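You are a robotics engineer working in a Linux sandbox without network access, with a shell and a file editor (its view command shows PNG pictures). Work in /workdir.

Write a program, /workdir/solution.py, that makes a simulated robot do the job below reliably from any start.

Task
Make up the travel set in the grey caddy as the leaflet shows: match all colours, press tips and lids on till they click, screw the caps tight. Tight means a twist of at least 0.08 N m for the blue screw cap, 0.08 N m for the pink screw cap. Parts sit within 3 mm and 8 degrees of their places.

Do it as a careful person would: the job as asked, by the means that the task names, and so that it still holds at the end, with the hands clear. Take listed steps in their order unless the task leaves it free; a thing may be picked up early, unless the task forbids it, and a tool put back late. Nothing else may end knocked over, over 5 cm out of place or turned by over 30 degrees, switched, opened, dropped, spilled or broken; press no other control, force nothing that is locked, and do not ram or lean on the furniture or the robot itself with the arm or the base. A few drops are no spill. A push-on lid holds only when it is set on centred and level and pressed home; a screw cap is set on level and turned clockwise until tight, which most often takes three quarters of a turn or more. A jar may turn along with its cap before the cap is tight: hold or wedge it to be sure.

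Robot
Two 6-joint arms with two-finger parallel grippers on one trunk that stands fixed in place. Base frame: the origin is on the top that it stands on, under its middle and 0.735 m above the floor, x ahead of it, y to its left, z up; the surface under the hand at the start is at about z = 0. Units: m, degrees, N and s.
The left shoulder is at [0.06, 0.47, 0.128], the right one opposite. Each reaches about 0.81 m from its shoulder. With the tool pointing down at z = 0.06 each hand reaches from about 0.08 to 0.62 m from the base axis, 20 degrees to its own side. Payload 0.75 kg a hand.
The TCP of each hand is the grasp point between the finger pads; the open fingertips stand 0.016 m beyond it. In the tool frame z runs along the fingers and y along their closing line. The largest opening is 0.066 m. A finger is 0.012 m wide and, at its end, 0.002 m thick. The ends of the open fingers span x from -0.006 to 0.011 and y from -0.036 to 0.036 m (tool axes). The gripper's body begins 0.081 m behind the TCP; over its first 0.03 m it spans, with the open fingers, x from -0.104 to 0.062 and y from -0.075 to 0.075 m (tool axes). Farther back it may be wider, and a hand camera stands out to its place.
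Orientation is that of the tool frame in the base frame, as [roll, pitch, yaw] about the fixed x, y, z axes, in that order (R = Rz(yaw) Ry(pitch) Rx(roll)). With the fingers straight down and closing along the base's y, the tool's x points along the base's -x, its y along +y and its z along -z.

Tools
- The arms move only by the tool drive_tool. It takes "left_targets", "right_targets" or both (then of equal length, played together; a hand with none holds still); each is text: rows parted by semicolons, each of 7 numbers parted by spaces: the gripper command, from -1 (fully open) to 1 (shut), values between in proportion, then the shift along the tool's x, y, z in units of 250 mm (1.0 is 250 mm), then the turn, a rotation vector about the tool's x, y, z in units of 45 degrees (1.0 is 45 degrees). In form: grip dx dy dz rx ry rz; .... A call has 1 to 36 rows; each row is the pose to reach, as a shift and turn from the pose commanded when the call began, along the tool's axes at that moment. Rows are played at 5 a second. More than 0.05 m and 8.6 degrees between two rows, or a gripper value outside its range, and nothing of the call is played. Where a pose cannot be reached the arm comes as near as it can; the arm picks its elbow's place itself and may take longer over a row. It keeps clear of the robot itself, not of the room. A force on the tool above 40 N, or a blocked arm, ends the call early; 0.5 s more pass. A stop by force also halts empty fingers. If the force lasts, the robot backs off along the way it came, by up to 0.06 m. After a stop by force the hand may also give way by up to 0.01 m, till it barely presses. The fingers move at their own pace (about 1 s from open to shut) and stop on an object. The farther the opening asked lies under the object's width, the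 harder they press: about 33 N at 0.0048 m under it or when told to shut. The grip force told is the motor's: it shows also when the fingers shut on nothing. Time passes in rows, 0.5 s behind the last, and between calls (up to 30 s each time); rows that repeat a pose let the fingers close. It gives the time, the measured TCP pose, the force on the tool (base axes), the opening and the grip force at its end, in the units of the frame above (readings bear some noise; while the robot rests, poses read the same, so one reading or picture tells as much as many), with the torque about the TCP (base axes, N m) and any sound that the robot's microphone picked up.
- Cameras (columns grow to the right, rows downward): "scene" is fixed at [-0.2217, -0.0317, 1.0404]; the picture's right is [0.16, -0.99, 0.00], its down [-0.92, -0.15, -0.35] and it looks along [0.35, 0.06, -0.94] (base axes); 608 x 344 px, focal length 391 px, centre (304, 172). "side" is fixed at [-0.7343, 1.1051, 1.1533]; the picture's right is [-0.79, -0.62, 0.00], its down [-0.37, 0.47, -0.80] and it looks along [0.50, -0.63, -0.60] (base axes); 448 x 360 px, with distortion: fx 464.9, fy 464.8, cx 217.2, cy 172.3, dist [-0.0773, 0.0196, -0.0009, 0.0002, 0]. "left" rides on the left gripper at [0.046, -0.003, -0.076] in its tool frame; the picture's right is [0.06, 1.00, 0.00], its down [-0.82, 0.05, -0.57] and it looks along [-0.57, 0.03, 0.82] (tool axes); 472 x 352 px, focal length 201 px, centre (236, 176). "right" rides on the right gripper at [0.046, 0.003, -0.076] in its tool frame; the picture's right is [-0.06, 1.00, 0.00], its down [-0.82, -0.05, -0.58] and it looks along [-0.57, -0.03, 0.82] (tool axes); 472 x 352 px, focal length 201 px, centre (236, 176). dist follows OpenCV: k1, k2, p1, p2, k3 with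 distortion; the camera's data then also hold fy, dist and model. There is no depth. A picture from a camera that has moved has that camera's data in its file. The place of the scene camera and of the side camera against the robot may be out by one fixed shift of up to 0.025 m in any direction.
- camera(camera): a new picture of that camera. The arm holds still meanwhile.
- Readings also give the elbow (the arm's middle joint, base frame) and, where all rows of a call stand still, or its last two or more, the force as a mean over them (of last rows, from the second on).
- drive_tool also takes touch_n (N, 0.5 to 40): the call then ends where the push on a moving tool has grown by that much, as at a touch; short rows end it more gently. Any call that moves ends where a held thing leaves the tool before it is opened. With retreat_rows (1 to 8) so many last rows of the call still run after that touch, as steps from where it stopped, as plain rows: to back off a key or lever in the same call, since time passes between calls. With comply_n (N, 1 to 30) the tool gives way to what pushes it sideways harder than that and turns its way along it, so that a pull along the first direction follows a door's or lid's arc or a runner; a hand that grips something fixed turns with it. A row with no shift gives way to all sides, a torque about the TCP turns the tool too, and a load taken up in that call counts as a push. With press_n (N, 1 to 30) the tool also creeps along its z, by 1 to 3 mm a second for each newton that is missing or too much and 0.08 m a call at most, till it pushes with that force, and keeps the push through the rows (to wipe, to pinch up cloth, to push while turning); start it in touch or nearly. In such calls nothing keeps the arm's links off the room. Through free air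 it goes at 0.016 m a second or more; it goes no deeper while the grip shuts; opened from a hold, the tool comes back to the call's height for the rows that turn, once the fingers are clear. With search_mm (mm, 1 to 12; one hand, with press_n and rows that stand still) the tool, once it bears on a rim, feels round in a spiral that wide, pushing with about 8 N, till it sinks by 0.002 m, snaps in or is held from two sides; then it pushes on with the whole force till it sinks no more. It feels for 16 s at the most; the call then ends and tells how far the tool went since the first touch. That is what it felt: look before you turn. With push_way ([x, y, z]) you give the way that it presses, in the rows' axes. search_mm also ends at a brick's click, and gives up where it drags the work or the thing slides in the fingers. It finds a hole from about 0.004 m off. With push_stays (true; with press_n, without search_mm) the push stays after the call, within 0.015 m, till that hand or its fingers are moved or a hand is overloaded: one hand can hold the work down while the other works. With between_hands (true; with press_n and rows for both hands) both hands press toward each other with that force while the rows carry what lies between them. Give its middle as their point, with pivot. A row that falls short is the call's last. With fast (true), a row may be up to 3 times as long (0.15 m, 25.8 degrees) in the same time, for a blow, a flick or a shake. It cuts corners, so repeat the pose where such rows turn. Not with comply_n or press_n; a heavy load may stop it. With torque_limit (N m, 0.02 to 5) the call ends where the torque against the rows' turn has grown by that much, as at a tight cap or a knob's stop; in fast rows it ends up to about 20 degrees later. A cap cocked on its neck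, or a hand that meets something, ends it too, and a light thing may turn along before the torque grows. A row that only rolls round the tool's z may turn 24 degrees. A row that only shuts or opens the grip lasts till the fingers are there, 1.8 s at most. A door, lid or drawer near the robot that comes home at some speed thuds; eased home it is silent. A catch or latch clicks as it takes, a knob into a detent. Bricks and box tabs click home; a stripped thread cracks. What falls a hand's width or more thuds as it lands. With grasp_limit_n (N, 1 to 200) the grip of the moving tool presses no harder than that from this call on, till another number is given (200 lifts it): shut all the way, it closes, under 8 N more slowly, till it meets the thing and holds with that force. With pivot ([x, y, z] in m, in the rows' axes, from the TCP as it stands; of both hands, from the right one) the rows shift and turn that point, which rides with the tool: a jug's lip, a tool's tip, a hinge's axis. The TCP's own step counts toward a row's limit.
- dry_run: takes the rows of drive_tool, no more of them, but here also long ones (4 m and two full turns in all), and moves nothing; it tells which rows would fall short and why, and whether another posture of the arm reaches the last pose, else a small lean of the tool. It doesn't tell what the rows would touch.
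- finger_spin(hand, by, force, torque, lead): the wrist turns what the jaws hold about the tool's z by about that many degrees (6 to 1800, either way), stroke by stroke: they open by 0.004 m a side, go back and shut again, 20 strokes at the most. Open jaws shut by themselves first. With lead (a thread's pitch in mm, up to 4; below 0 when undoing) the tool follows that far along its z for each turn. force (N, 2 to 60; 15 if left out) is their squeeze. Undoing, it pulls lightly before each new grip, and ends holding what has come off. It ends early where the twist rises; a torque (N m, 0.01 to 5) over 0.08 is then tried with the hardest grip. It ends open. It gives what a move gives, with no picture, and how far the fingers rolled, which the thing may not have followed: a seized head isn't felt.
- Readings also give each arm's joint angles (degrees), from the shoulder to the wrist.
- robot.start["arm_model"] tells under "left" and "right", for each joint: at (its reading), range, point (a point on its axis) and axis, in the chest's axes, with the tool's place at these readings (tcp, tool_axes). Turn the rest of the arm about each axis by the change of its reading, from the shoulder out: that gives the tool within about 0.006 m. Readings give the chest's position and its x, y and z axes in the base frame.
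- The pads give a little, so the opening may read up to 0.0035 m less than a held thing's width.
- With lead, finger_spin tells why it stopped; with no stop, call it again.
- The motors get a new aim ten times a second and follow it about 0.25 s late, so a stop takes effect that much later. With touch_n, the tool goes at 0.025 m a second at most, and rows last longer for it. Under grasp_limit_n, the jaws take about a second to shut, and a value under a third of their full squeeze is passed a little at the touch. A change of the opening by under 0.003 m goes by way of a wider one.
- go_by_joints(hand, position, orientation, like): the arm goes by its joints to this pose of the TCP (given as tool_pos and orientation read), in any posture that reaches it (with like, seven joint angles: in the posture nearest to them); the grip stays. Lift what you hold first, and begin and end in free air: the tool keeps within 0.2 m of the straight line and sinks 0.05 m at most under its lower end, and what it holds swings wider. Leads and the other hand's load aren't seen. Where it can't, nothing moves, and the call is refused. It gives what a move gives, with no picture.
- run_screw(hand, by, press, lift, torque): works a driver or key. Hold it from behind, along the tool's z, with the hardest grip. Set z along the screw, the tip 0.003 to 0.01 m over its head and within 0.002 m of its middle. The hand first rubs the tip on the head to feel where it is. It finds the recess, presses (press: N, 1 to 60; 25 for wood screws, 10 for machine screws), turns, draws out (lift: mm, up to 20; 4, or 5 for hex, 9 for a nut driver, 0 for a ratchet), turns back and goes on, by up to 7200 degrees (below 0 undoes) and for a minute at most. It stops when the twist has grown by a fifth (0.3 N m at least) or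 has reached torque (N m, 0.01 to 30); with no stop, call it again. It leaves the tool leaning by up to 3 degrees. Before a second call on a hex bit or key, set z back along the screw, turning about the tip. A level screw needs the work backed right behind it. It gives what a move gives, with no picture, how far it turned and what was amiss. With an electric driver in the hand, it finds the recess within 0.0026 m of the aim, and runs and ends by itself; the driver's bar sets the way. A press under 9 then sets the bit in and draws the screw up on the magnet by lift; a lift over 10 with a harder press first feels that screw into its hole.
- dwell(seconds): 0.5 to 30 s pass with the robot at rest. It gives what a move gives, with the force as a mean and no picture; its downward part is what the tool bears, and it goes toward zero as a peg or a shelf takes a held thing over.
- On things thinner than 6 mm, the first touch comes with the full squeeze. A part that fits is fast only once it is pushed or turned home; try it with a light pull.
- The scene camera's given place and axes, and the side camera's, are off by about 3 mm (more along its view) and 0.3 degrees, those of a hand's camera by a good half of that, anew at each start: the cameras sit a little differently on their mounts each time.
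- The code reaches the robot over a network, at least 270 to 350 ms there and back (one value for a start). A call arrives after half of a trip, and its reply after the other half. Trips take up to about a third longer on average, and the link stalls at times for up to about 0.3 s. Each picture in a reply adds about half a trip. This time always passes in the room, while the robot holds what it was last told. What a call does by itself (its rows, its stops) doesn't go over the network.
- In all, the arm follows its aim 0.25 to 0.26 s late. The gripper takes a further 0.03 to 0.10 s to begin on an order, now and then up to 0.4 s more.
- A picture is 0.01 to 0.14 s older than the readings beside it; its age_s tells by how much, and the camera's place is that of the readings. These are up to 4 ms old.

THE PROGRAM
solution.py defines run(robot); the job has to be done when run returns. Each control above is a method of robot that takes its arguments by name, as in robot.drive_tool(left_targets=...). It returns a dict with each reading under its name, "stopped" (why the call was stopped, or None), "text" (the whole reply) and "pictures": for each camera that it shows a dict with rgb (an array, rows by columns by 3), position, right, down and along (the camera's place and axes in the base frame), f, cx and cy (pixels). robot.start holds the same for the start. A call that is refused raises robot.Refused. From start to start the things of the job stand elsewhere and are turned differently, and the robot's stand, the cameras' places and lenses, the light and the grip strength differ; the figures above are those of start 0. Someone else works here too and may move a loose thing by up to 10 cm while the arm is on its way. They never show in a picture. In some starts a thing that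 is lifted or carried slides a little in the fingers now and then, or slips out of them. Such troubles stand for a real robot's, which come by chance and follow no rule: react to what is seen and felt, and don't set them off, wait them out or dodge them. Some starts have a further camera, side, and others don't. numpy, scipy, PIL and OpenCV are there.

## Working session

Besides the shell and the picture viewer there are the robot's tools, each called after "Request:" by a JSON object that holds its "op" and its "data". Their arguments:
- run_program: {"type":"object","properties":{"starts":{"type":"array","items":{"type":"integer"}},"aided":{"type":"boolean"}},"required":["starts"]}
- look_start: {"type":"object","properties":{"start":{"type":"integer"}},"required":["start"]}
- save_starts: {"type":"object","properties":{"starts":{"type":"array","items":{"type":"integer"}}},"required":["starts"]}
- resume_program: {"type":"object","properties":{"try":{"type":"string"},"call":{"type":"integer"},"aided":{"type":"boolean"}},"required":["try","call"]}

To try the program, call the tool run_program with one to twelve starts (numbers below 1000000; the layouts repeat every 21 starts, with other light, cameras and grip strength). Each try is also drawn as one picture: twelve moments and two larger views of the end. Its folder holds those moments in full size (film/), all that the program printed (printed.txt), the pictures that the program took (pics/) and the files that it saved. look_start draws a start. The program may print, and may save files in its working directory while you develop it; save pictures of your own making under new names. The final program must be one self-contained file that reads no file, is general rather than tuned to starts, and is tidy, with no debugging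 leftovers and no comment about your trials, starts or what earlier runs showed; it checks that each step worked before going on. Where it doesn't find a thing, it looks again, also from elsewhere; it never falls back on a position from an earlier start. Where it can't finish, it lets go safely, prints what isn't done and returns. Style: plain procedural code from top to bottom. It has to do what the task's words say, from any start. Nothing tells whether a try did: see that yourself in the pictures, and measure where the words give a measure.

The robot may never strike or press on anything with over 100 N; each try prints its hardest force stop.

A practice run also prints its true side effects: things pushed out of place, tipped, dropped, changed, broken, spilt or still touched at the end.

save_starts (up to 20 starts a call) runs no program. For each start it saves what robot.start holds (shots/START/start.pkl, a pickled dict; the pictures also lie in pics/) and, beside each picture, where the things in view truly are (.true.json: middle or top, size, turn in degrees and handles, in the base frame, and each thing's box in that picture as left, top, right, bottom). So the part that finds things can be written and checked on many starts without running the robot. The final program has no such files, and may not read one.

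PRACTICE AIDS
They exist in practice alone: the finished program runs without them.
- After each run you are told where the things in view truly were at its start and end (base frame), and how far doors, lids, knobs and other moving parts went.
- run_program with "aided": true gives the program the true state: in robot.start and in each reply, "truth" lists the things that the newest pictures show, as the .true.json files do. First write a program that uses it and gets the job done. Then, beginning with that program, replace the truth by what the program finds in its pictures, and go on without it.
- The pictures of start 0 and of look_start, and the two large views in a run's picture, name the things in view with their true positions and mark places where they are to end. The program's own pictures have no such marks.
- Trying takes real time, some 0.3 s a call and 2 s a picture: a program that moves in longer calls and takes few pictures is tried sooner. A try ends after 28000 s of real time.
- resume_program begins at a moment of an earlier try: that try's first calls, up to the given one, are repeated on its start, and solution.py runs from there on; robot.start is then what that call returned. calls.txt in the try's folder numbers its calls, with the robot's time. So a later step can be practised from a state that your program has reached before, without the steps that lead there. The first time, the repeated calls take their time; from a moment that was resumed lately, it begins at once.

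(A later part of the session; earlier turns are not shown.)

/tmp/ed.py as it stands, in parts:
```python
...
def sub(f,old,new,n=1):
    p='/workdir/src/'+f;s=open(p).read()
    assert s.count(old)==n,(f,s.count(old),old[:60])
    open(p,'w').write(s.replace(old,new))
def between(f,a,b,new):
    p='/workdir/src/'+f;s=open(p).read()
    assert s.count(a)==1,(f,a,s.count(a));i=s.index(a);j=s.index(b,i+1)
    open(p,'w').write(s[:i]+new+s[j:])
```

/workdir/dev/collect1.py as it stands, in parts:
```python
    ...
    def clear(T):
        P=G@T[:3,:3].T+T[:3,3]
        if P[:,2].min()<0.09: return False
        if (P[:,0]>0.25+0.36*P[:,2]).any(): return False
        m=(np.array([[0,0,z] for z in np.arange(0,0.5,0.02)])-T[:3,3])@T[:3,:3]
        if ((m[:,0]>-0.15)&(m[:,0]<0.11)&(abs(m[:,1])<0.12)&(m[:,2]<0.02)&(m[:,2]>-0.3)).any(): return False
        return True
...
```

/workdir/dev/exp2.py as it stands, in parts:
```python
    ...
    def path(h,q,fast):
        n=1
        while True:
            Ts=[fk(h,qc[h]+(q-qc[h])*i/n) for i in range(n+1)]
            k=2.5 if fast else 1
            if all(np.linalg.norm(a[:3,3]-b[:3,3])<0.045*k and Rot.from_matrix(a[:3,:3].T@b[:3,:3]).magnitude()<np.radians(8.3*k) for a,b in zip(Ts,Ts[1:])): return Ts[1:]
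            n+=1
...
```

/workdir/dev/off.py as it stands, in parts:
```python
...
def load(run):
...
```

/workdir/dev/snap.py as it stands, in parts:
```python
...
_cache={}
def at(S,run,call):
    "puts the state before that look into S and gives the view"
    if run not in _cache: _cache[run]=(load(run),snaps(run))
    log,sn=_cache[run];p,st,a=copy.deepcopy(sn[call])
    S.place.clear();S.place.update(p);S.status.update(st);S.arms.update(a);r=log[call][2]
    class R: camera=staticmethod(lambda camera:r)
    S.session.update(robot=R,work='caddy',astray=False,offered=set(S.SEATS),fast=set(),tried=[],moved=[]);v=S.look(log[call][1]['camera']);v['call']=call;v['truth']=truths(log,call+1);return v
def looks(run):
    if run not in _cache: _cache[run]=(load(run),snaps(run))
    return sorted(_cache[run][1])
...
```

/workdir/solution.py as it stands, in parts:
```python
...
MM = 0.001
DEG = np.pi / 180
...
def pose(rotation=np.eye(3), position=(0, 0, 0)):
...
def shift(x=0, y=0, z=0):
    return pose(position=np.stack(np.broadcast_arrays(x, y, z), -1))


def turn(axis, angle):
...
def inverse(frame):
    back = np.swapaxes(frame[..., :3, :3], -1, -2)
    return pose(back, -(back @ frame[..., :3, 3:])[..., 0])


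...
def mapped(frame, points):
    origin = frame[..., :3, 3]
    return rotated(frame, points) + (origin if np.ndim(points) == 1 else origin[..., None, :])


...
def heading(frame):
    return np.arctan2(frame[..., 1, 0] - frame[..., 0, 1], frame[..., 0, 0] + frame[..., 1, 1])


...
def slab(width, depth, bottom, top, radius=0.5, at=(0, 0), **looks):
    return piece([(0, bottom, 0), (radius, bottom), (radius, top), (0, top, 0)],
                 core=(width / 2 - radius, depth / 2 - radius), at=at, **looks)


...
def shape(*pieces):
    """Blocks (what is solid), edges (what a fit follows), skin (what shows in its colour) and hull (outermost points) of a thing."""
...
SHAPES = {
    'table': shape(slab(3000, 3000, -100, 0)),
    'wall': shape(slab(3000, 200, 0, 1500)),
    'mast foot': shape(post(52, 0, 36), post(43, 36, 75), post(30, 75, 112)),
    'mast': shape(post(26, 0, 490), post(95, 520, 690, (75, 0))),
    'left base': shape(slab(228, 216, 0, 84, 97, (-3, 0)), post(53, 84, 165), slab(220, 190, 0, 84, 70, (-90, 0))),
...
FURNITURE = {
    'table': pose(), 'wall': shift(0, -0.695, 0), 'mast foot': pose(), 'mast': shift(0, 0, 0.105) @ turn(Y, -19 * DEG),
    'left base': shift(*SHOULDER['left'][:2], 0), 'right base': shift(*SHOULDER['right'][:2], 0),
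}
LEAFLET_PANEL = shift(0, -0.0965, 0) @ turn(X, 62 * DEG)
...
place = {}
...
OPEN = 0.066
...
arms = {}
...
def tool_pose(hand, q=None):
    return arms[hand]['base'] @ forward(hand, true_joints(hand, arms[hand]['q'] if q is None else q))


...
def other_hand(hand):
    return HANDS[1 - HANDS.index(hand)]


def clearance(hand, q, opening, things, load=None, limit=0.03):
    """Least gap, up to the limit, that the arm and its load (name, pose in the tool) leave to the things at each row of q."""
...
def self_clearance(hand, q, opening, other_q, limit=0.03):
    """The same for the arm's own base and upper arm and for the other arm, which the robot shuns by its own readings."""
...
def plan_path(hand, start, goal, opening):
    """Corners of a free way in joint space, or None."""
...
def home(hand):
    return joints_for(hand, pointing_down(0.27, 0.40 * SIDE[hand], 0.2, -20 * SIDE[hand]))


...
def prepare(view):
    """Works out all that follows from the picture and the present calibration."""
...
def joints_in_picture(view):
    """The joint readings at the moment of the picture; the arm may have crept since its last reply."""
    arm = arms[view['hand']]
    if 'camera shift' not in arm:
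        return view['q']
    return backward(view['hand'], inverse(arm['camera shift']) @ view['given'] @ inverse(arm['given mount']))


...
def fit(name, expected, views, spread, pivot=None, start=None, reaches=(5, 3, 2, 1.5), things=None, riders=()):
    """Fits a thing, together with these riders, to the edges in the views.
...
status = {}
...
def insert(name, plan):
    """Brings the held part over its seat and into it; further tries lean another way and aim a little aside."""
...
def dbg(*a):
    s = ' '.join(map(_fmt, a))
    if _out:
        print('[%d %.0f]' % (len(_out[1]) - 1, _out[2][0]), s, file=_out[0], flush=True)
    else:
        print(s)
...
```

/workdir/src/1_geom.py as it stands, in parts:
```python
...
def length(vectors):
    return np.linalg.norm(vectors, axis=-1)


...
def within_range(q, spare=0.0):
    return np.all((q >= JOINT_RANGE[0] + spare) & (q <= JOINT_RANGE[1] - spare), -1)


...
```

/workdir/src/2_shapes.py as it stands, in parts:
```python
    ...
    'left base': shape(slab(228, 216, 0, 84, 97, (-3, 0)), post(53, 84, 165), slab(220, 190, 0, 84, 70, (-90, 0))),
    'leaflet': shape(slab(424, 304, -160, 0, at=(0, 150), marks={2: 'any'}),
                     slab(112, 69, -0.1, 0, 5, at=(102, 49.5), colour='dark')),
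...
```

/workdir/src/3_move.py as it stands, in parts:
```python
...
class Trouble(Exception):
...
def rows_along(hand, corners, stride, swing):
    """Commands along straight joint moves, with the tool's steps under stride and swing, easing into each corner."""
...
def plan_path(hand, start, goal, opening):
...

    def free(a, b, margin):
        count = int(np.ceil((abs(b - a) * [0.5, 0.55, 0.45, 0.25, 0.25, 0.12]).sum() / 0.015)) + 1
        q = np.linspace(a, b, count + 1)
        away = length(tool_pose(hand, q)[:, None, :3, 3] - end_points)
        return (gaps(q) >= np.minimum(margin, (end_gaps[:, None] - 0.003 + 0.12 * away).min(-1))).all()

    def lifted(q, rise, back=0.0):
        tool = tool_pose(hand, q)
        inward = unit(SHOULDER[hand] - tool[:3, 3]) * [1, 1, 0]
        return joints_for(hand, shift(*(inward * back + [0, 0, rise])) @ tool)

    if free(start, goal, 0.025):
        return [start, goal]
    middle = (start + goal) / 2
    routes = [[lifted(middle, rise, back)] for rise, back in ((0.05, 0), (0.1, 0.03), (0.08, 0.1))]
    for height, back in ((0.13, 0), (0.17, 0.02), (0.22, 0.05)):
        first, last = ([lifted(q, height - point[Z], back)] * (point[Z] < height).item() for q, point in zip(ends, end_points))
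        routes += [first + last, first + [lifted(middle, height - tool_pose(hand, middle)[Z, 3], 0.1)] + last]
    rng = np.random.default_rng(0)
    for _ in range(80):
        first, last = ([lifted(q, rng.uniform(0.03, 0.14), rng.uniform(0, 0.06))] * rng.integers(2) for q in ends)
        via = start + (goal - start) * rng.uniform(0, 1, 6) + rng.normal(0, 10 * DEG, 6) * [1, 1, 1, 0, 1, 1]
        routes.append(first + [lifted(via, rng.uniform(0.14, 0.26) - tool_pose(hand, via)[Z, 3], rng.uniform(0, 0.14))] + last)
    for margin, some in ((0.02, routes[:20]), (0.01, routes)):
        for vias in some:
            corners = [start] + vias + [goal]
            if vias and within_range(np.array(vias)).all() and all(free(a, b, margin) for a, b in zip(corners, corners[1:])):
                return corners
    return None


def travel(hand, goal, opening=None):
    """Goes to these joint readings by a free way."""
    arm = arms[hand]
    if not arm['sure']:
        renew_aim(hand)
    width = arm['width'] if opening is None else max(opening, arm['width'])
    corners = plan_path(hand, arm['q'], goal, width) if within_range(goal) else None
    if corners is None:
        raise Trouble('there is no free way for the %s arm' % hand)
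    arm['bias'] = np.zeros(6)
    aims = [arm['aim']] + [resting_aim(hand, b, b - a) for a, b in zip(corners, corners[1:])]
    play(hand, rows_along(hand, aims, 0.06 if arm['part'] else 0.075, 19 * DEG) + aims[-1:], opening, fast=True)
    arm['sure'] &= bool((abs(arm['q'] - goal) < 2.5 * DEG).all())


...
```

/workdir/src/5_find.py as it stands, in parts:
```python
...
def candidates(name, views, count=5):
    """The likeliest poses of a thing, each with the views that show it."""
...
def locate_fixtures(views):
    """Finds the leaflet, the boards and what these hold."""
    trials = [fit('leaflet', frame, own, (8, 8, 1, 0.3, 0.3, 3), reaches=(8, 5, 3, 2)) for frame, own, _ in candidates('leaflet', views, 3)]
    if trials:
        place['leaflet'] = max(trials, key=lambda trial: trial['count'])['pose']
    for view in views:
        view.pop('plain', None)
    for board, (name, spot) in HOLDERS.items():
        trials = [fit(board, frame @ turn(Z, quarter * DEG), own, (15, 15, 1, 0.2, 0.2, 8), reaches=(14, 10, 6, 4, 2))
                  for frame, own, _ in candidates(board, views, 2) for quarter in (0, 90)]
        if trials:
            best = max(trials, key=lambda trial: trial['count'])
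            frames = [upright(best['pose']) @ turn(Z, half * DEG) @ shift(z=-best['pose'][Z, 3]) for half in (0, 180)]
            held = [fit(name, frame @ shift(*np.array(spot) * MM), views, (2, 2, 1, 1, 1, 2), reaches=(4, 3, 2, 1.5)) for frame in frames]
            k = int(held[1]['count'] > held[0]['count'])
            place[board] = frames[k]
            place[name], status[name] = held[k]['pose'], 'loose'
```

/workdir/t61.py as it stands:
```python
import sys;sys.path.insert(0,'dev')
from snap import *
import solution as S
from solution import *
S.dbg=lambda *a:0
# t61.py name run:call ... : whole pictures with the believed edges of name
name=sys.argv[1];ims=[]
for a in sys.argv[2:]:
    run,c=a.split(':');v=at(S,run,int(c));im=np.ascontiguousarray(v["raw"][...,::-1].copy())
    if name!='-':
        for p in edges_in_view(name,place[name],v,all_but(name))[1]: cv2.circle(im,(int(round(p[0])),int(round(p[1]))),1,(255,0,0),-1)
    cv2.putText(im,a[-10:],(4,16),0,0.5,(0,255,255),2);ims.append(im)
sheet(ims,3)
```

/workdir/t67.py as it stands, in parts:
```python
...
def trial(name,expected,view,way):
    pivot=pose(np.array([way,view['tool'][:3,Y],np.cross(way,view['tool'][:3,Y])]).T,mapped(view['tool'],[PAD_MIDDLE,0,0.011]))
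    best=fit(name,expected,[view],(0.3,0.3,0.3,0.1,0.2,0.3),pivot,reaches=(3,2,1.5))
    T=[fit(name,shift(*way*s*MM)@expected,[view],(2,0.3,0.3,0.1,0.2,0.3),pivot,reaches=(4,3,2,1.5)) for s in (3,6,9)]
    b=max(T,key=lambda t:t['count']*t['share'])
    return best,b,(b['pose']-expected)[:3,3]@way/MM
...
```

View /workdir/v/a.png

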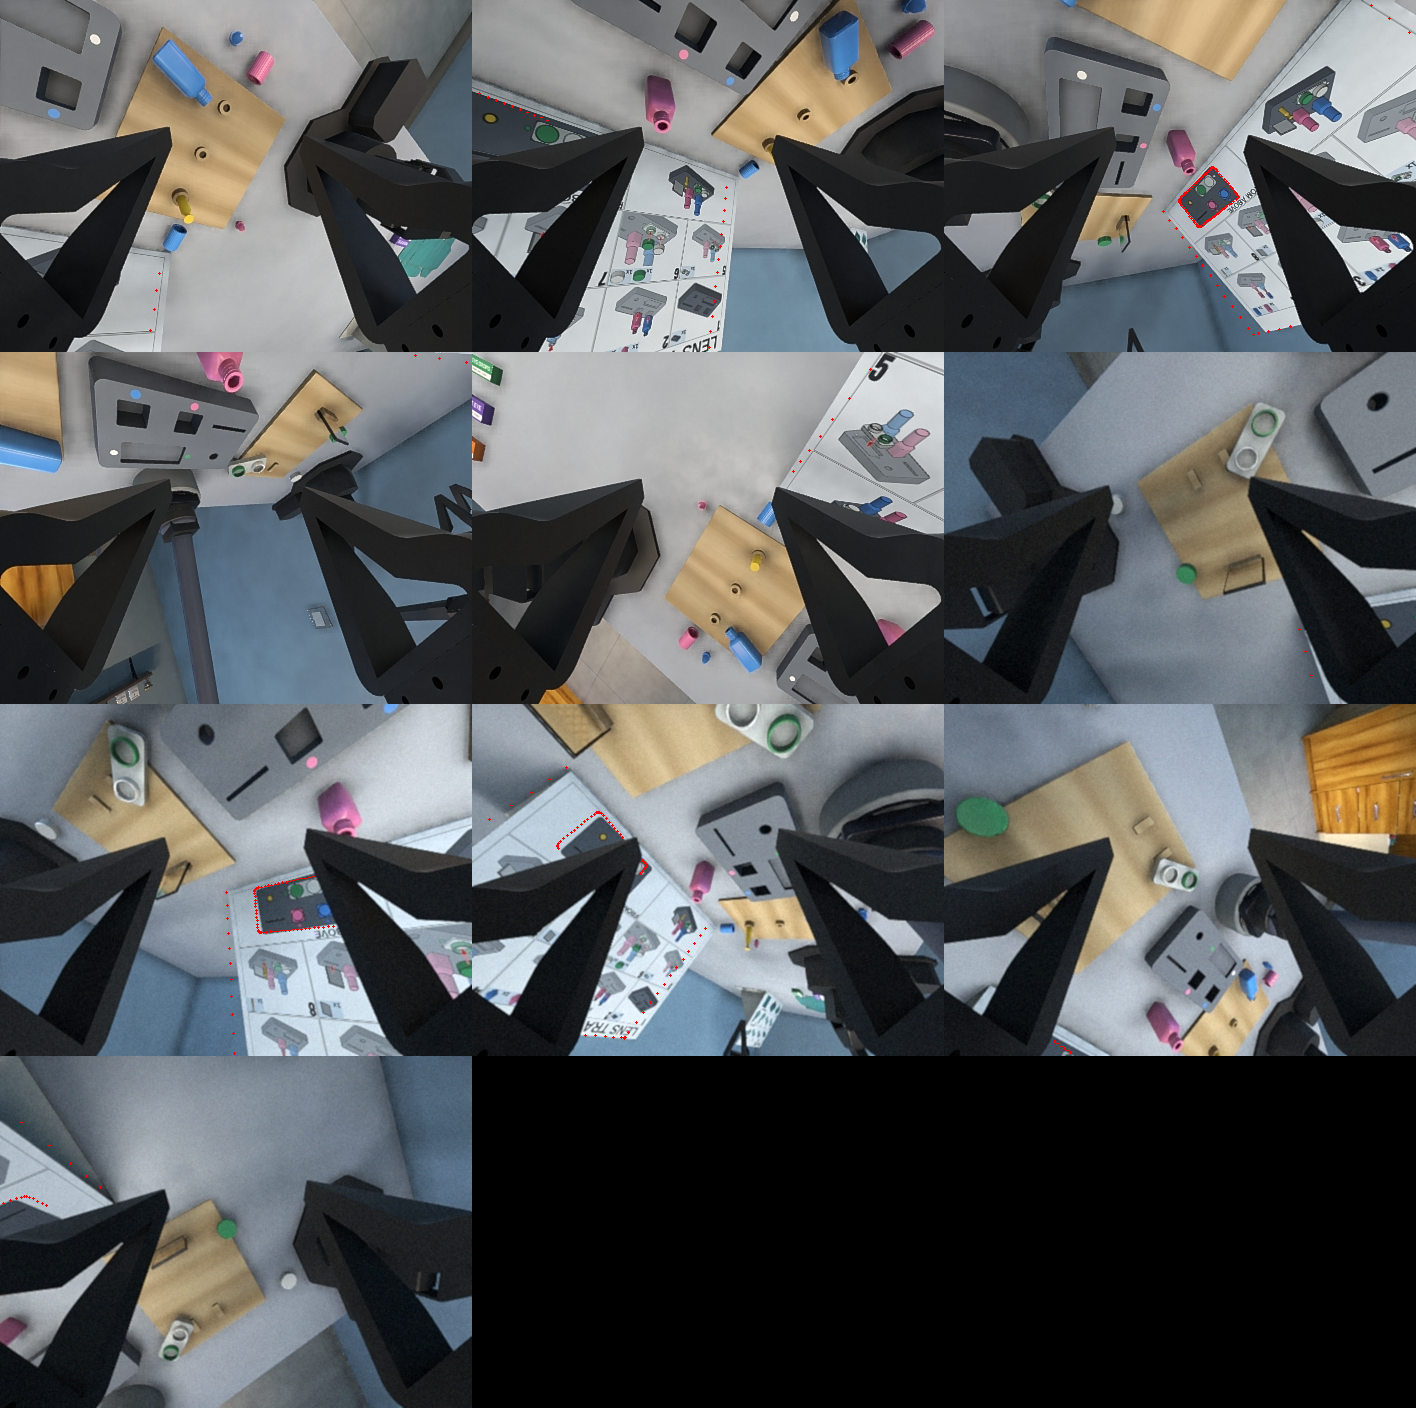

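```bash
cd /workdir && export OMP_NUM_THREADS=1 OPENBLAS_NUM_THREADS=1; cat > t83.py <<'E'
import sys,glob,pickle;sys.path.insert(0,'dev')
from snap import *
import snap
import solution as S
from solution import *
S.dbg=lambda *a:0
np.set_printoptions(precision=1,suppress=True)
def surveyed(run):
    L=looks(run)
    a,p,st,s=pickle.load(open('runs/'+run+'/ck_survey.pkl','rb'))
    n=int([l for l in open('runs/'+run+'/dbg.txt') if 'CHECKPOINT survey' in l][0].split()[-1])
    views=[at(S,run,c) for c in L if c<=n][-14:]
    S.arms.update(a);S.place.clear();S.place.update(p);S.status.update(st)
    for v in views:
        v['q']=S.joints_in_picture(v);S.prepare(v)
    log=snap._cache[run][0];tr={}
    for e in log[:n+1]:
        for t in e[2].get('truth') or []: tr.setdefault(t['name'],t)
    return views,p,tr
if __name__=='__main__':
  old=SHAPES['leaflet']
  new=shape(slab(422, 299, -160, 0, at=(0, 151.5), marks={2: 'any'}), slab(112, 69, -0.1, 0, 5, at=(102, 49.5), colour='dark'))
  for d in sorted(glob.glob(sys.argv[1])):
    run=d.split('/')[-1];views,p,tr=surveyed(run)
    t=tr['travel set leaflet'];c=tr['travel caddy']
    C=p['caddy']@inverse(shift(*c['centre'][:2],0)@turn(2,c['yaw']*DEG))
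    T=C@shift(*t['centre'][:2],0)@turn(2,t['yaw']*DEG)
    def err(F):
        o=inverse(T)@F@inverse(LEAFLET_PANEL);return np.r_[o[:3,3]*1000,heading(o)/DEG]
    out=[err(p['leaflet'])]
    SHAPES['leaflet']=new
    things={k:p[k] for k in (*FURNITURE,'caddy')}
    about=pose(position=mapped(p['leaflet'],new['skin'][:,:3].mean(0)))
    tri=[fit('leaflet',p['leaflet'],views,(8,8,1,.3,.3,3),about,start=about@turn(2,y*DEG)@inverse(about)@p['leaflet'],reaches=(8,6,4,3,2),things=things) for y in (-4,0,4)]
    b=max(tri,key=lambda t:t['count']);out.append(err(b['pose']))
    print(run,*out,[round(t['count']) for t in tri],round(b['share'],2),flush=True)
    SHAPES['leaflet']=old;snap._cache.clear()
E
python t83.py 'runs/023_*' & python t83.py 'runs/02[12]_*' > /tmp/o2; wait; cat /tmp/o2
```

```text
023_start10 [ 8.4 13.5 -1.2 -3.6] [-2.6 -1.  -0.7  0.6] [191, 303, 394] 0.83
023_start13 [ 1.8 -0.8 -2.  -0.4] [ 1.4 -0.5 -0.8 -0.2] [382, 465, 464] 0.75
023_start14 [-0.2  0.5 -0.7 -0.7] [-0.3  0.3 -0.3 -0.6] [439, 463, 461] 0.83
023_start15 [-0.7 -1.  -0.9 -0.3] [-0.6 -1.3 -0.9 -0.2] [473, 559, 557] 0.84
023_start16 [-0.8  0.4 -3.  -0.6] [-2.3 -1.8 -1.   0.6] [449, 503, 519] 0.81
023_start17 [-1.1 -0.6 -2.5  0.4] [-1.5 -0.1 -0.7  0.3] [452, 453, 455] 0.84
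023_start18 [-1.3 -1.2 -0.   0.4] [-1.3 -1.3  0.4  0.4] [415, 410, 409] 0.73
023_start19 [-1.   0.7 -0.7 -0.3] [-1.  -0.3 -0.6 -0. ] [420, 444, 444] 0.88
023_start5 [ 1.3 -0.9 -2.1 -0.3] [ 1.1 -0.7 -1.  -0.3] [471, 470, 470] 0.84
023_start8 [-1.9 -1.7 -1.6  0.2] [-2.2 -1.4 -0.   0.2] [417, 432, 432] 0.83
021_start10 [ 5.   9.  -1.8 -1.8] [-2.9 -1.1 -0.9  0.5] [266, 347, 389] 0.81
021_start2 [-2.4 -0.9 -1.5 -0.3] [-2.5 -0.9 -0.4 -0.4] [579, 581, 576] 0.84
021_start4 [ 1.5  0.7 -0.4 -1.3] [ 1.3 -0.2 -0.4 -0.9] [465, 536, 536] 0.82
021_start5 [ 1.4 -0.9 -2.  -0.3] [ 1.3 -0.6 -1.  -0.3] [456, 452, 453] 0.81
021_start6 [-1.  -1.4 -1.3 -0.8] [-1.1 -1.9 -0.7 -0.7] [400, 427, 427] 0.82
021_start7 [-1.2 -0.5 -1.2  0.1] [-1.1 -1.3 -0.8  0.3] [396, 412, 409] 0.76
022_start1 [-1.  -1.4 -2.1  0.1] [-1.2 -1.1 -0.9  0. ] [517, 544, 542] 0.86
022_start11 [-1.8 -0.7 -1.6 -0.4] [-1.8 -0.4 -0.8 -0.4] [491, 526, 527] 0.8
022_start12 [-1.  -0.7 -2.2 -0.7] [-1.  -0.5 -1.4 -0.9] [529, 522, 520] 0.88
022_start13 [ 1.9 -0.7 -1.6 -0.4] [ 1.5 -0.8 -0.6 -0.3] [384, 429, 428] 0.72
022_start8 [-1.7 -1.8 -1.7  0.3] [-2.1 -1.3 -0.1  0.2] [415, 422, 424] 0.81
022_start9 [-2.2  1.2 -0.6  0.2] [-2.2  0.2 -1.   0.5] [411, 484, 484] 0.88
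```

```bash
cd /workdir && export OMP_NUM_THREADS=1 OPENBLAS_NUM_THREADS=1; awk -F'[][ ]' '$2>=74 && $2<=123' runs/023_start13/dbg.txt | grep -v "trim\|host" | cut -c1-260 | head -60; python t61.py "blue bottle" 023_start13:85 023_start13:88 023_start13:108 023_start13:94 023_start13:97 023_start13:99 
```

```text
[74 132]    > drive_tool stopped in row 8 (left hand): the held thing left the tool; the commanded pose is now the measured one
[74 132] TROUBLE pink bottle the left arm was stopped: stopped in row 8 (left hand): the held thing left the tool; the commanded pose is now the measured one
[75 133] ==  blue bottle lost
[79 138]   hunt blue bottle [338.9 361.4 33.2] None
[82 142]   hunt blue bottle [338.9 361.4 33.2] ([223.0 312.2 21.6] 0.93 0.86 49.56 1)
[85 147]   review applicator 0.77 53.09 [0.6 -0.4 -0.7]
[85 147]   hunt blue bottle [223.0 312.2 21.6] ([221.5 312.9 24.1] 0.49 0.71 60.96 2)
[88 151]   review applicator 0.96 16.41 [-0.0 -1.9 -0.0]
[88 151]   hunt blue bottle [223.0 312.2 21.6] ([226.2 310.3 24.6] 0.52 0.83 107.14 3)
[88 151]   TRUTH blue bottle loose in caddy [-302.3 112.8] (0.01 0.04) yaw 163.00 tilt 90
[88 151] ==  blue bottle loose
[88 151] PLAN blue bottle None None from [226.2 310.3 24.6] 90.23
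[88 151] TROUBLE blue bottle no hand can take the blue bottle
[88 151] ==  pink bottle lost
[91 155]   caddy False 0.96 83.85 [-0.4 -1.9 0.7 -0.2 -0.1 -0.3]
[91 155]   in seat pink bottle 0.11 3.94 free 10.31 [3.1 2.1 1.1 6.0 -13.8 -1.8] [-0.1 -0.0 -1.2 0.2 -2.5 0.0]
[91 155]   review pink tip 0.82 34.21 [3.0 -1.7 -0.2]
[91 155]   review pink cap 0.98 59.84 [1.2 -2.4 -0.7]
[91 155]   review green lid 0.66 19.38 [0.9 -2.9 -0.6]
[91 155]   review applicator 0.89 47.79 [2.8 0.9 -1.2]
[91 155]   hunt pink bottle [176.2 130.1 40.7] None
[94 159]   caddy False 0.97 393.03 [-0.1 2.4 -0.9 0.1 0.3 0.3]
[94 159]   in seat pink bottle 0.00 0.00 free 0.00 [-0.2 0.0 0.0 -0.1 -0.7 0.0] [-0.1 0.0 0.2 -0.2 -1.8 -0.0]
[94 159]   review pink tip 0.81 22.64 [-1.8 1.9 -0.3]
[94 159]   review pink cap 0.82 37.02 [-1.9 2.7 1.3]
[94 159]   review green lid 1.00 22.72 [-1.6 3.7 -0.4]
[94 159]   review applicator 0.00 0.00 [0.0 0.0 0.0]
[94 159]   hunt pink bottle [176.2 130.1 40.7] ([178.7 349.2 14.5] 0.84 0.94 46.18 1)
[97 163]   review blue bottle 0.99 82.30 [-0.8 2.2 -1.8]
[97 163]   review applicator 1.00 10.91 [-3.8 0.8 -0.2]
[97 163]   hunt pink bottle [178.7 349.2 14.5] ([178.0 349.5 13.9] 0.84 0.96 109.06 2)
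[97 163]   TRUTH pink bottle loose in caddy [-344.4 68.3] (0.00 0.03) yaw 27.00 tilt 90
[97 163] ==  pink bottle loose
[97 163] PLAN pink bottle cost=11.79 hand=left slant=-2.09 spin=1.57 opening=0.03 release=0.04 turn=1.57 stop=[334.7 398.8 13.0 90.0] (0 34 4 26) from [178.0 349.5 13.9] 89.95
[99 170]   review blue bottle 0.99 76.88 [1.4 -1.9 0.5]
[99 170]   review pink bottle 0.97 74.60 [1.0 -2.1 -1.0]
[99 170]   review applicator 0.00 0.00 [0.0 0.0 0.0]
[101 172]   loose pink bottle 0.87 73.46 [-0.8 0.1 0.6 -0.2 -0.0 0.3] tilt 89.92
[103 174]   loose pink bottle 0.78 133.15 [-0.2 0.0 -0.3 0.0 -0.0 -0.1] tilt 89.89
[104 176]    > drive_tool left hand out of reach, approached as far as the arm can: row 1 (row 1: the arm would meet the robot's body; short by 0.005 m and 0.0 degrees)
[104 176] TROUBLE pink bottle the left arm was stopped: out of reach
[105 178] ==  blue bottle loose
[105 178] PLAN pink bottle cost=8.13 hand=left slant=2.09 spin=4.71 opening=0.03 release=0.04 turn=-4.71 stop=[334.7 398.8 13.0 90.0] (0 34 4 26) from [177.7 348.0 13.3] 89.89
[108 183]   review blue bottle 0.95 98.98 [0.4 0.4 -0.2]
[108 183]   review pink bottle 0.94 76.99 [1.2 0.6 -0.7]
[108 183]   review applicator 0.86 9.33 [-0.9 -1.7 0.0]
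[110 185]   loose pink bottle 0.91 101.32 [-0.8 -0.3 0.6 0.0 -0.1 0.2] tilt 89.98
[112 187]   loose pink bottle 0.84 192.02 [0.0 0.1 -0.0 0.1 0.0 -0.1] tilt 89.96
[113 189]    > drive_tool left hand out of reach, approached as far as the arm can: row 2 (row 2: the arm would meet the robot's body; short by 0.009 m and 0.0 degrees)
[113 189] TROUBLE blue bottle the left arm was stopped: out of reach
[114 191] ==  pink bottle loose
[114 191] PLAN pink bottle cost=13.28 hand=left slant=2.09 spin=4.71 opening=0.03 release=0.04 turn=-4.71 stop=[334.7 398.8 13.0 90.0] (0 34 4 26) from [178.0 348.5 13.0] 89.96
[117 197]   review blue bottle 0.96 99.98 [0.0 0.1 0.4]
[117 197]   review pink bottle 0.93 76.97 [1.3 0.3 -0.2]
[117 197]   review applicator 1.00 10.86 [-0.7 -1.5 0.0]
[119 199]   loose pink bottle 0.84 93.61 [-1.0 -0.4 0.4 0.2 -0.2 -0.5] tilt 89.96
[121 201]   loose pink bottle 0.73 166.03 [-0.2 0.1 -0.1 0.0 0.0 0.1] tilt 89.98
[122 203]    > drive_tool left hand out of reach, approached as far as the arm can: row 1 (row 1: the arm would meet the robot's body; short by 0.003 m and 0.0 degrees)
[122 203] TROUBLE pink bottle the left arm was stopped: out of reach
[123 204] ==  blue bottle loose
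```

View /workdir/v/a.png

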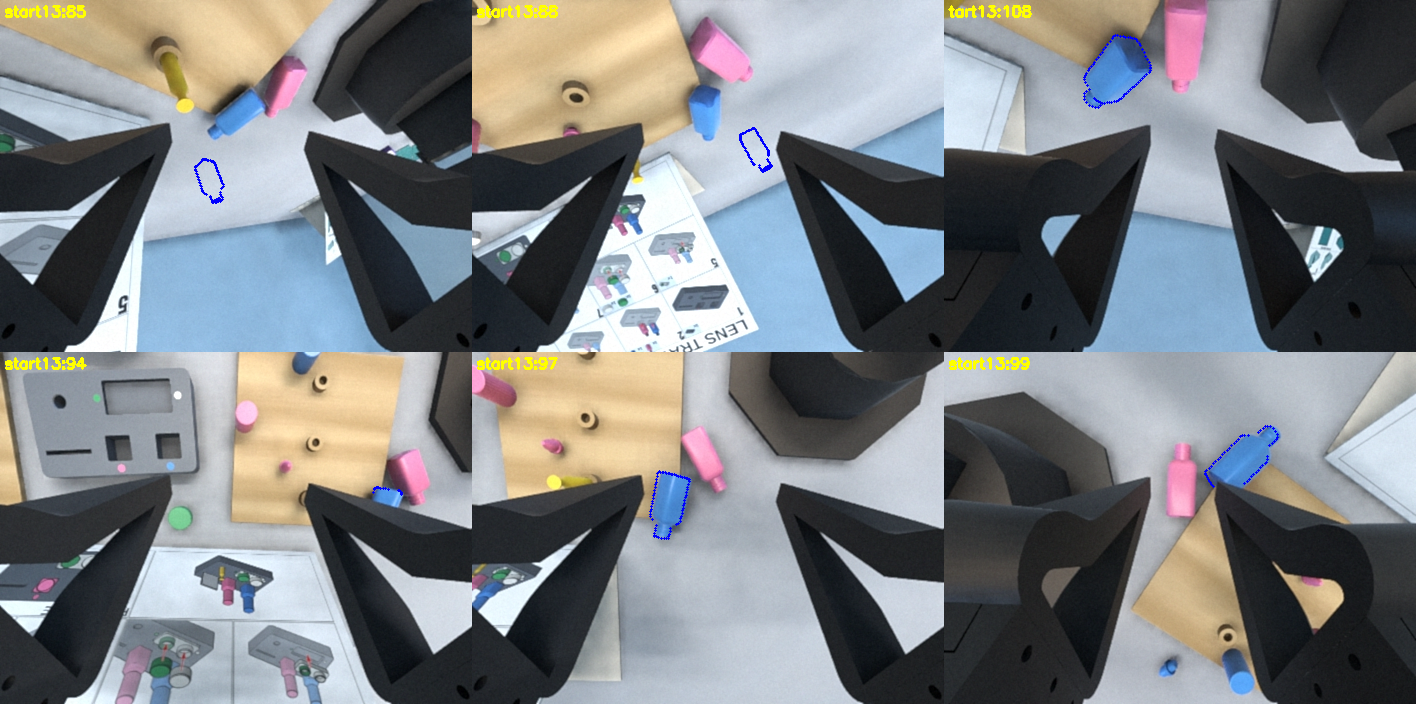

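```bash
cd /workdir && export OMP_NUM_THREADS=1 OPENBLAS_NUM_THREADS=1; cat > t84.py <<'E'
import pickle,sys,glob,re
import numpy as np
NAMES={'travel caddy':'caddy','flat lens case':'case','pocket mirror':'mirror','lens applicator':'applicator','travel set leaflet':'leaflet','first travel set parts board':'left board','second travel set parts board':'right board'}
def short(n): return NAMES.get(n) or n.split()[0]+' '+n.split()[-1]
for d in sorted(glob.glob(sys.argv[1])):
    try: log=pickle.load(open(d+'/log.pkl','rb'))[0]
    except Exception: continue
    L=open(d+'/dbg.txt').read().split('\n')
    for l in L:
        m=re.match(r'\[(\d+) \d+\] TROUBLE (\w+(?: (?:bottle|tip|cap|lid))?) .*(left the tool|slipped out)',l)
        if not m: continue
        c,n=int(m[1]),m[2];h='left' if 'left_targets' in log[c][1] else 'right'
        after=next((t for e in log[c+2:] for t in e[2].get('truth') or [] if short(t['name'])==n),None)
        p=np.array(log[c][2][h+'_tool_pos'])*1000
        a=np.array(after['centre'])*1000 if after else np.full(3,np.nan)
        print(d[5:],c,n,'fast' if log[c][1].get('fast') else 'slow','tool',p.round(),'landed',a.round(),'tilt',after and after.get('tilt',0),'dist',np.hypot(*(a-p)[:2]).round())
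    for b in ('left board','right board','leaflet','caddy'):
        ps=np.array([t['centre'] for e in log for t in e[2].get('truth') or [] if short(t['name'])==b])
        if len(ps) and np.abs(ps-ps[0]).max()>0.006: print('   ',d[5:],b,'moved',((ps[-1]-ps[0])*1000).round(),'largest step',(np.abs(np.diff(ps,axis=0)).max()*1000).round())
E
python t84.py 'runs/02*' ; python t84.py 'runs/019*'
```

```text
    020_start6 caddy moved [2. 8. 0.] largest step 3.0
    021_start5 caddy moved [0. 7. 0.] largest step 2.0
022_start12 118 blue tip fast tool [327. 321. 119.] landed [328. 282.   7.] tilt 105 dist 39.0
    022_start8 caddy moved [ 0. -7.  0.] largest step 2.0
    023_start10 leaflet moved [ 5. -8.  0.] largest step 7.0
023_start13 60 blue bottle fast tool [338. 371. 146.] landed [222. 312.  24.] tilt 90 dist 130.0
023_start13 74 pink bottle fast tool [179. 132. 179.] landed [175. 349.  13.] tilt 90 dist 217.0
023_start13 161 pink bottle fast tool [305. 331. 243.] landed [435. 182.  16.] tilt 90 dist 198.0
023_start13 436 applicator fast tool [135. -28. 145.] landed [199.  86.   6.] tilt 90 dist 130.0
023_start13 711 applicator fast tool [379. 416. 126.] landed [349. 444.   6.] tilt 90 dist 41.0
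023_start14 396 case slow tool [ 205. -335.   64.] landed [ 206. -343.   14.] tilt 9 dist 8.0
    023_start15 caddy moved [4. 7. 0.] largest step 3.0
    023_start16 caddy moved [-1.  9.  0.] largest step 2.0
023_start17 411 case fast tool [ 89. -85. 175.] landed [-16. -75.   9.] tilt 0 dist 105.0
    023_start17 caddy moved [-2. 16.  0.] largest step 3.0
    023_start5 caddy moved [0. 5. 0.] largest step 2.0
023_start8 175 blue cap fast tool [153. -77. 141.] landed [225.  62.  16.] tilt 0 dist 157.0
023_start8 265 pink cap slow tool [154. -26.  90.] landed [141. -37.  79.] tilt 0 dist 17.0
    019_start1 caddy moved [ 6. -7.  0.] largest step 2.0
```

```bash
cd /workdir && export OMP_NUM_THREADS=1 OPENBLAS_NUM_THREADS=1; grep -h "no free way" runs/02*/printed.txt runs/02*/dbg.txt | sort | uniq -c | head; grep -l "no free way" runs/02*/printed.txt; cat > t85.py <<'E'
import sys;sys.path.insert(0,'dev')
from snap import *
import solution as S
from solution import *
np.set_printoptions(precision=1,suppress=True)
run='023_start13';L=looks(run)
for c in L[-6:]:
    v=at(S,run,c);h=v['hand'];q=arms[h]['q']
    print(c,h,q/DEG,tool_pose(h)[:3,3]/MM,'other',arms[other_hand(h)]['q']/DEG,'gap',clearance(h,q,OPEN,place)/MM,self_clearance(h,q,OPEN,arms[other_hand(h)]['q'])/MM, plan_path(h,q,home(h),OPEN) is not None)
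print(home(h)/DEG,clearance(h,home(h),OPEN,place)/MM,{n:round(clearance(h,home(h),OPEN,{n:T})[0]/MM,1) for n,T in place.items()})
for s in np.linspace(0,1,11):
    qq=q+(home(h)-q)*s
    print(round(s,1),tool_pose(h,qq)[:3,3]/MM,{n:round(clearance(h,qq,OPEN,{n:T})[0]/MM) for n,T in place.items() if clearance(h,qq,OPEN,{n:T})[0]<0.03},self_clearance(h,qq,OPEN,arms[other_hand(h)]['q'])/MM)
E
python t85.py
```

```text
      1 [1000 1741] TROUBLE pink bottle there is no free way for the left arm
      1 [1003 1749]   while putting back: there is no free way for the left arm
      1 [1006 1753]   while putting back: there is no free way for the left arm
      1 [898 1544] TROUBLE pink bottle there is no free way for the left arm
      1 [901 1548]   while putting back: there is no free way for the left arm
      1 [904 1552]   while putting back: there is no free way for the left arm
      2 pink bottle: there is no free way for the left arm
      1 there is no free way for the right arm
runs/022_start13/printed.txt
runs/023_start13/printed.txt
907 right [ 32.6  -0.2 108.    2.6  74.  -22.9] [ 346.1 -279.   137.8] other [ 18.2 -26.3 120.8   0.4  86.6  -3.5] gap [17.5] [30.] True
910 right [  2.3 -31.7 145.7  36.5  79.5 -69.7] [ 192.6 -351.9  128.8] other [ 18.2 -26.3 120.8   0.4  86.6  -3.4] gap [30.] [30.] True
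913 right [135.9 -10.3 124.8 -14.   85.7  54.6] [ -59.9 -278.6  128.8] other [ 18.2 -26.4 120.9   0.4  86.6  -3.4] gap [30.] [30.] True
916 right [  1.3  19.3  87.    3.4  99.8 -84.3] [ 419.3 -451.7  126.8] other [ 18.1 -26.4 120.9   0.4  86.6  -3.5] gap [30.] [30.] True
919 right [-13.6 -18.3 132.2   9.5  91.  -71. ] [ 219.1 -480.   129.3] other [ 18.1 -26.4 120.9   0.4  86.6  -3.4] gap [30.] [30.] True
922 right [159.9  -8.3 126.2   1.9  97.9 139.8] [ -98.1 -411.   129.5] other [ 17.9 -26.5 121.    0.5  86.6  -3.5] gap [30.] [20.1] False
[ 17.2 -26.2 121.    2.6  86.4   1.5] [23.7] {'table': np.float64(30.0), 'wall': np.float64(23.7), 'mast foot': np.float64(30.0), 'mast': np.float64(30.0), 'left base': np.float64(30.0), 'right base': np.float64(30.0), 'leaflet': np.float64(30.0), 'caddy': np.float64(30.0), 'left board': np.float64(30.0), 'applicator': np.float64(30.0), 'right board': np.float64(30.0), 'mirror': np.float64(30.0), 'blue bottle': np.float64(30.0), 'pink bottle': np.float64(30.0), 'blue cap': np.float64(30.0), 'pink cap': np.float64(30.0), 'blue tip': np.float64(30.0), 'pink tip': np.float64(30.0), 'green lid': np.float64(30.0), 'case': np.float64(30.0), 'white lid': np.float64(30.0)}
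0.0 [ -98.1 -411.   129.5] {} [20.1]
0.1 [ -84.2 -370.7  134.1] {} [30.]
0.2 [ -59.8 -334.   139.3] {} [30.]
0.3 [ -25.8 -303.5  145. ] {'wall': 21} [30.]
0.4 [  15.9 -282.   151.2] {'wall': 12} [30.]
0.5 [  63.1 -271.3  158. ] {'wall': 7} [30.]
0.6 [ 112.8 -273.   165.4] {'wall': -5} [30.]
0.7 [ 161.6 -287.5  173.3] {'wall': -11} [30.]
0.8 [ 206.2 -314.5  181.7] {'wall': -8} [30.]
0.9 [ 243.3 -352.7  190.6] {'wall': 4} [30.]
1.0 [ 270. -400.  200.] {'wall': 24} [30.]
```

```bash
cd /workdir && cat /tmp/ed.py && cat > /tmp/e1.py <<'E'
import sys;sys.path.insert(0,'/tmp')
from ed import *
sub('src/2_shapes.py',"slab(424, 304, -160, 0, at=(0, 150), marks={2: 'any'})","slab(422, 299, -160, 0, at=(0, 151.5), marks={2: 'any'})")
sub('src/5_find.py',"""    trials = [fit('leaflet', frame, own, (8, 8, 1, 0.3, 0.3, 3), reaches=(8, 5, 3, 2)) for frame, own, _ in candidates('leaflet', views, 3)]
    if trials:
        place['leaflet'] = max(trials, key=lambda trial: trial['count'])['pose']
""","""    frames = [frame for frame, _, _ in candidates('leaflet', views, 3)] + [place['leaflet']]
    for _ in range(2):
        trials = [fit('leaflet', frame, views, (8, 8, 1, 0.3, 0.3, 3), reaches=(8, 6, 4, 3, 2)) for frame in frames]
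        place['leaflet'] = max(trials, key=lambda trial: trial['count'])['pose']
        picture = pose(position=mapped(place['leaflet'], SHAPES['leaflet']['skin'][:, :3].mean(0)))
        frames = picture @ turn(Z, np.arange(-6, 7, 3) * DEG) @ inverse(picture) @ place['leaflet']
""")
# planner
between('src/3_move.py',"    if free(start, goal, 0.025):","def travel(",'''    if free(start, goal, 0.025):
        return [start, goal]
    middle = (start + goal) / 2
    routes = [[lifted(middle, rise, back)] for rise, back in ((0.01, 0.06), (0.05, 0), (0.02, 0.12), (0.1, 0.03), (0.08, 0.1))]
    for height, back in ((0.13, 0), (0.17, 0.02), (0.22, 0.05)):
        first, last = ([lifted(q, height - point[Z], back)] * (point[Z] < height).item() for q, point in zip(ends, end_points))
        routes += [first + last, first + [lifted(middle, height - tool_pose(hand, middle)[Z, 3], 0.1)] + last]
    for margin in (0.02, 0.01):
        for vias in routes:
            corners = [start] + vias + [goal]
            if vias and all(free(a, b, margin) for a, b in zip(corners, corners[1:])):
                return corners
    # No simple way is free: ways are grown from both ends toward random poses till two of them meet.
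    rng, grown = np.random.default_rng(0), [[[start]], [[goal]]]
    for count in range(400):
        via = (start, goal, start + (goal - start) * rng.uniform(0, 1, 6))[min(count % 6, 2)]
        via = via + rng.normal(0, count * DEG / 15, 6) * [1, 1, 1, 0, 1, 1]
        via = lifted(via, rng.uniform(0.13, 0.17 + count / 2000) - tool_pose(hand, via)[Z, 3], rng.uniform(-0.08, 0.12))
        reached = [next((way + [via] for way in sorted(ways, key=lambda way: length(way[-1] - via) + 0.3 * len(way))[:3]
                         if free(way[-1], via, 0.01)), None) for ways in grown]
        if all(reached):
            return reached[0] + reached[1][-2::-1]
        for ways, way in zip(grown, reached):
            ways += [way] * bool(way)
    return None


''')
sub('src/3_move.py',"""    def free(a, b, margin):
        count""","""    def free(a, b, margin):
        if not within_range(b):
            return False
        count""")
sub('src/3_move.py',"rows_along(hand, aims, 0.06 if arm['part'] else 0.075, 19 * DEG) + aims[-1:]","rows_along(hand, aims, *((0.045, 15 * DEG) if arm['part'] else (0.075, 19 * DEG))) + aims[-1:]")
E
python /tmp/e1.py; grep -n "def travel" -B3 src/3_move.py
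```

```text
import sys
def sub(f,old,new,n=1):
    p='/workdir/src/'+f;s=open(p).read()
    assert s.count(old)==n,(f,s.count(old),old[:60])
    open(p,'w').write(s.replace(old,new))
def between(f,a,b,new):
    p='/workdir/src/'+f;s=open(p).read()
    assert s.count(a)==1,(f,a,s.count(a));i=s.index(a);j=s.index(b,i+1)
    open(p,'w').write(s[:i]+new+s[j:])
225-    return None
226-
227-
228:def travel(hand, goal, opening=None):Traceback (most recent call last):
  File "/tmp/e1.py", line 3, in <module>
    sub('src/2_shapes.py',"slab(424, 304, -160, 0, at=(0, 150), marks={2: 'any'})","slab(422, 299, -160, 0, at=(0, 151.5), marks={2: 'any'})")
    ~~~^^^^^^^^^^^^^^^^^^^^^^^^^^^^^^^^^^^^^^^^^^^^^^^^^^^^^^^^^^^^^^^^^^^^^^^^^^^^^^^^^^^^^^^^^^^^^^^^^^^^^^^^^^^^^^^^^^^^^^^^^^^^^^^^^^^^^^^
  File "/tmp/ed.py", line 3, in sub
    p='/workdir/src/'+f;s=open(p).read()
                          ~~~~^^^
FileNotFoundError: [Errno 2] No such file or directory: '/workdir/src/src/2_shapes.py'
```

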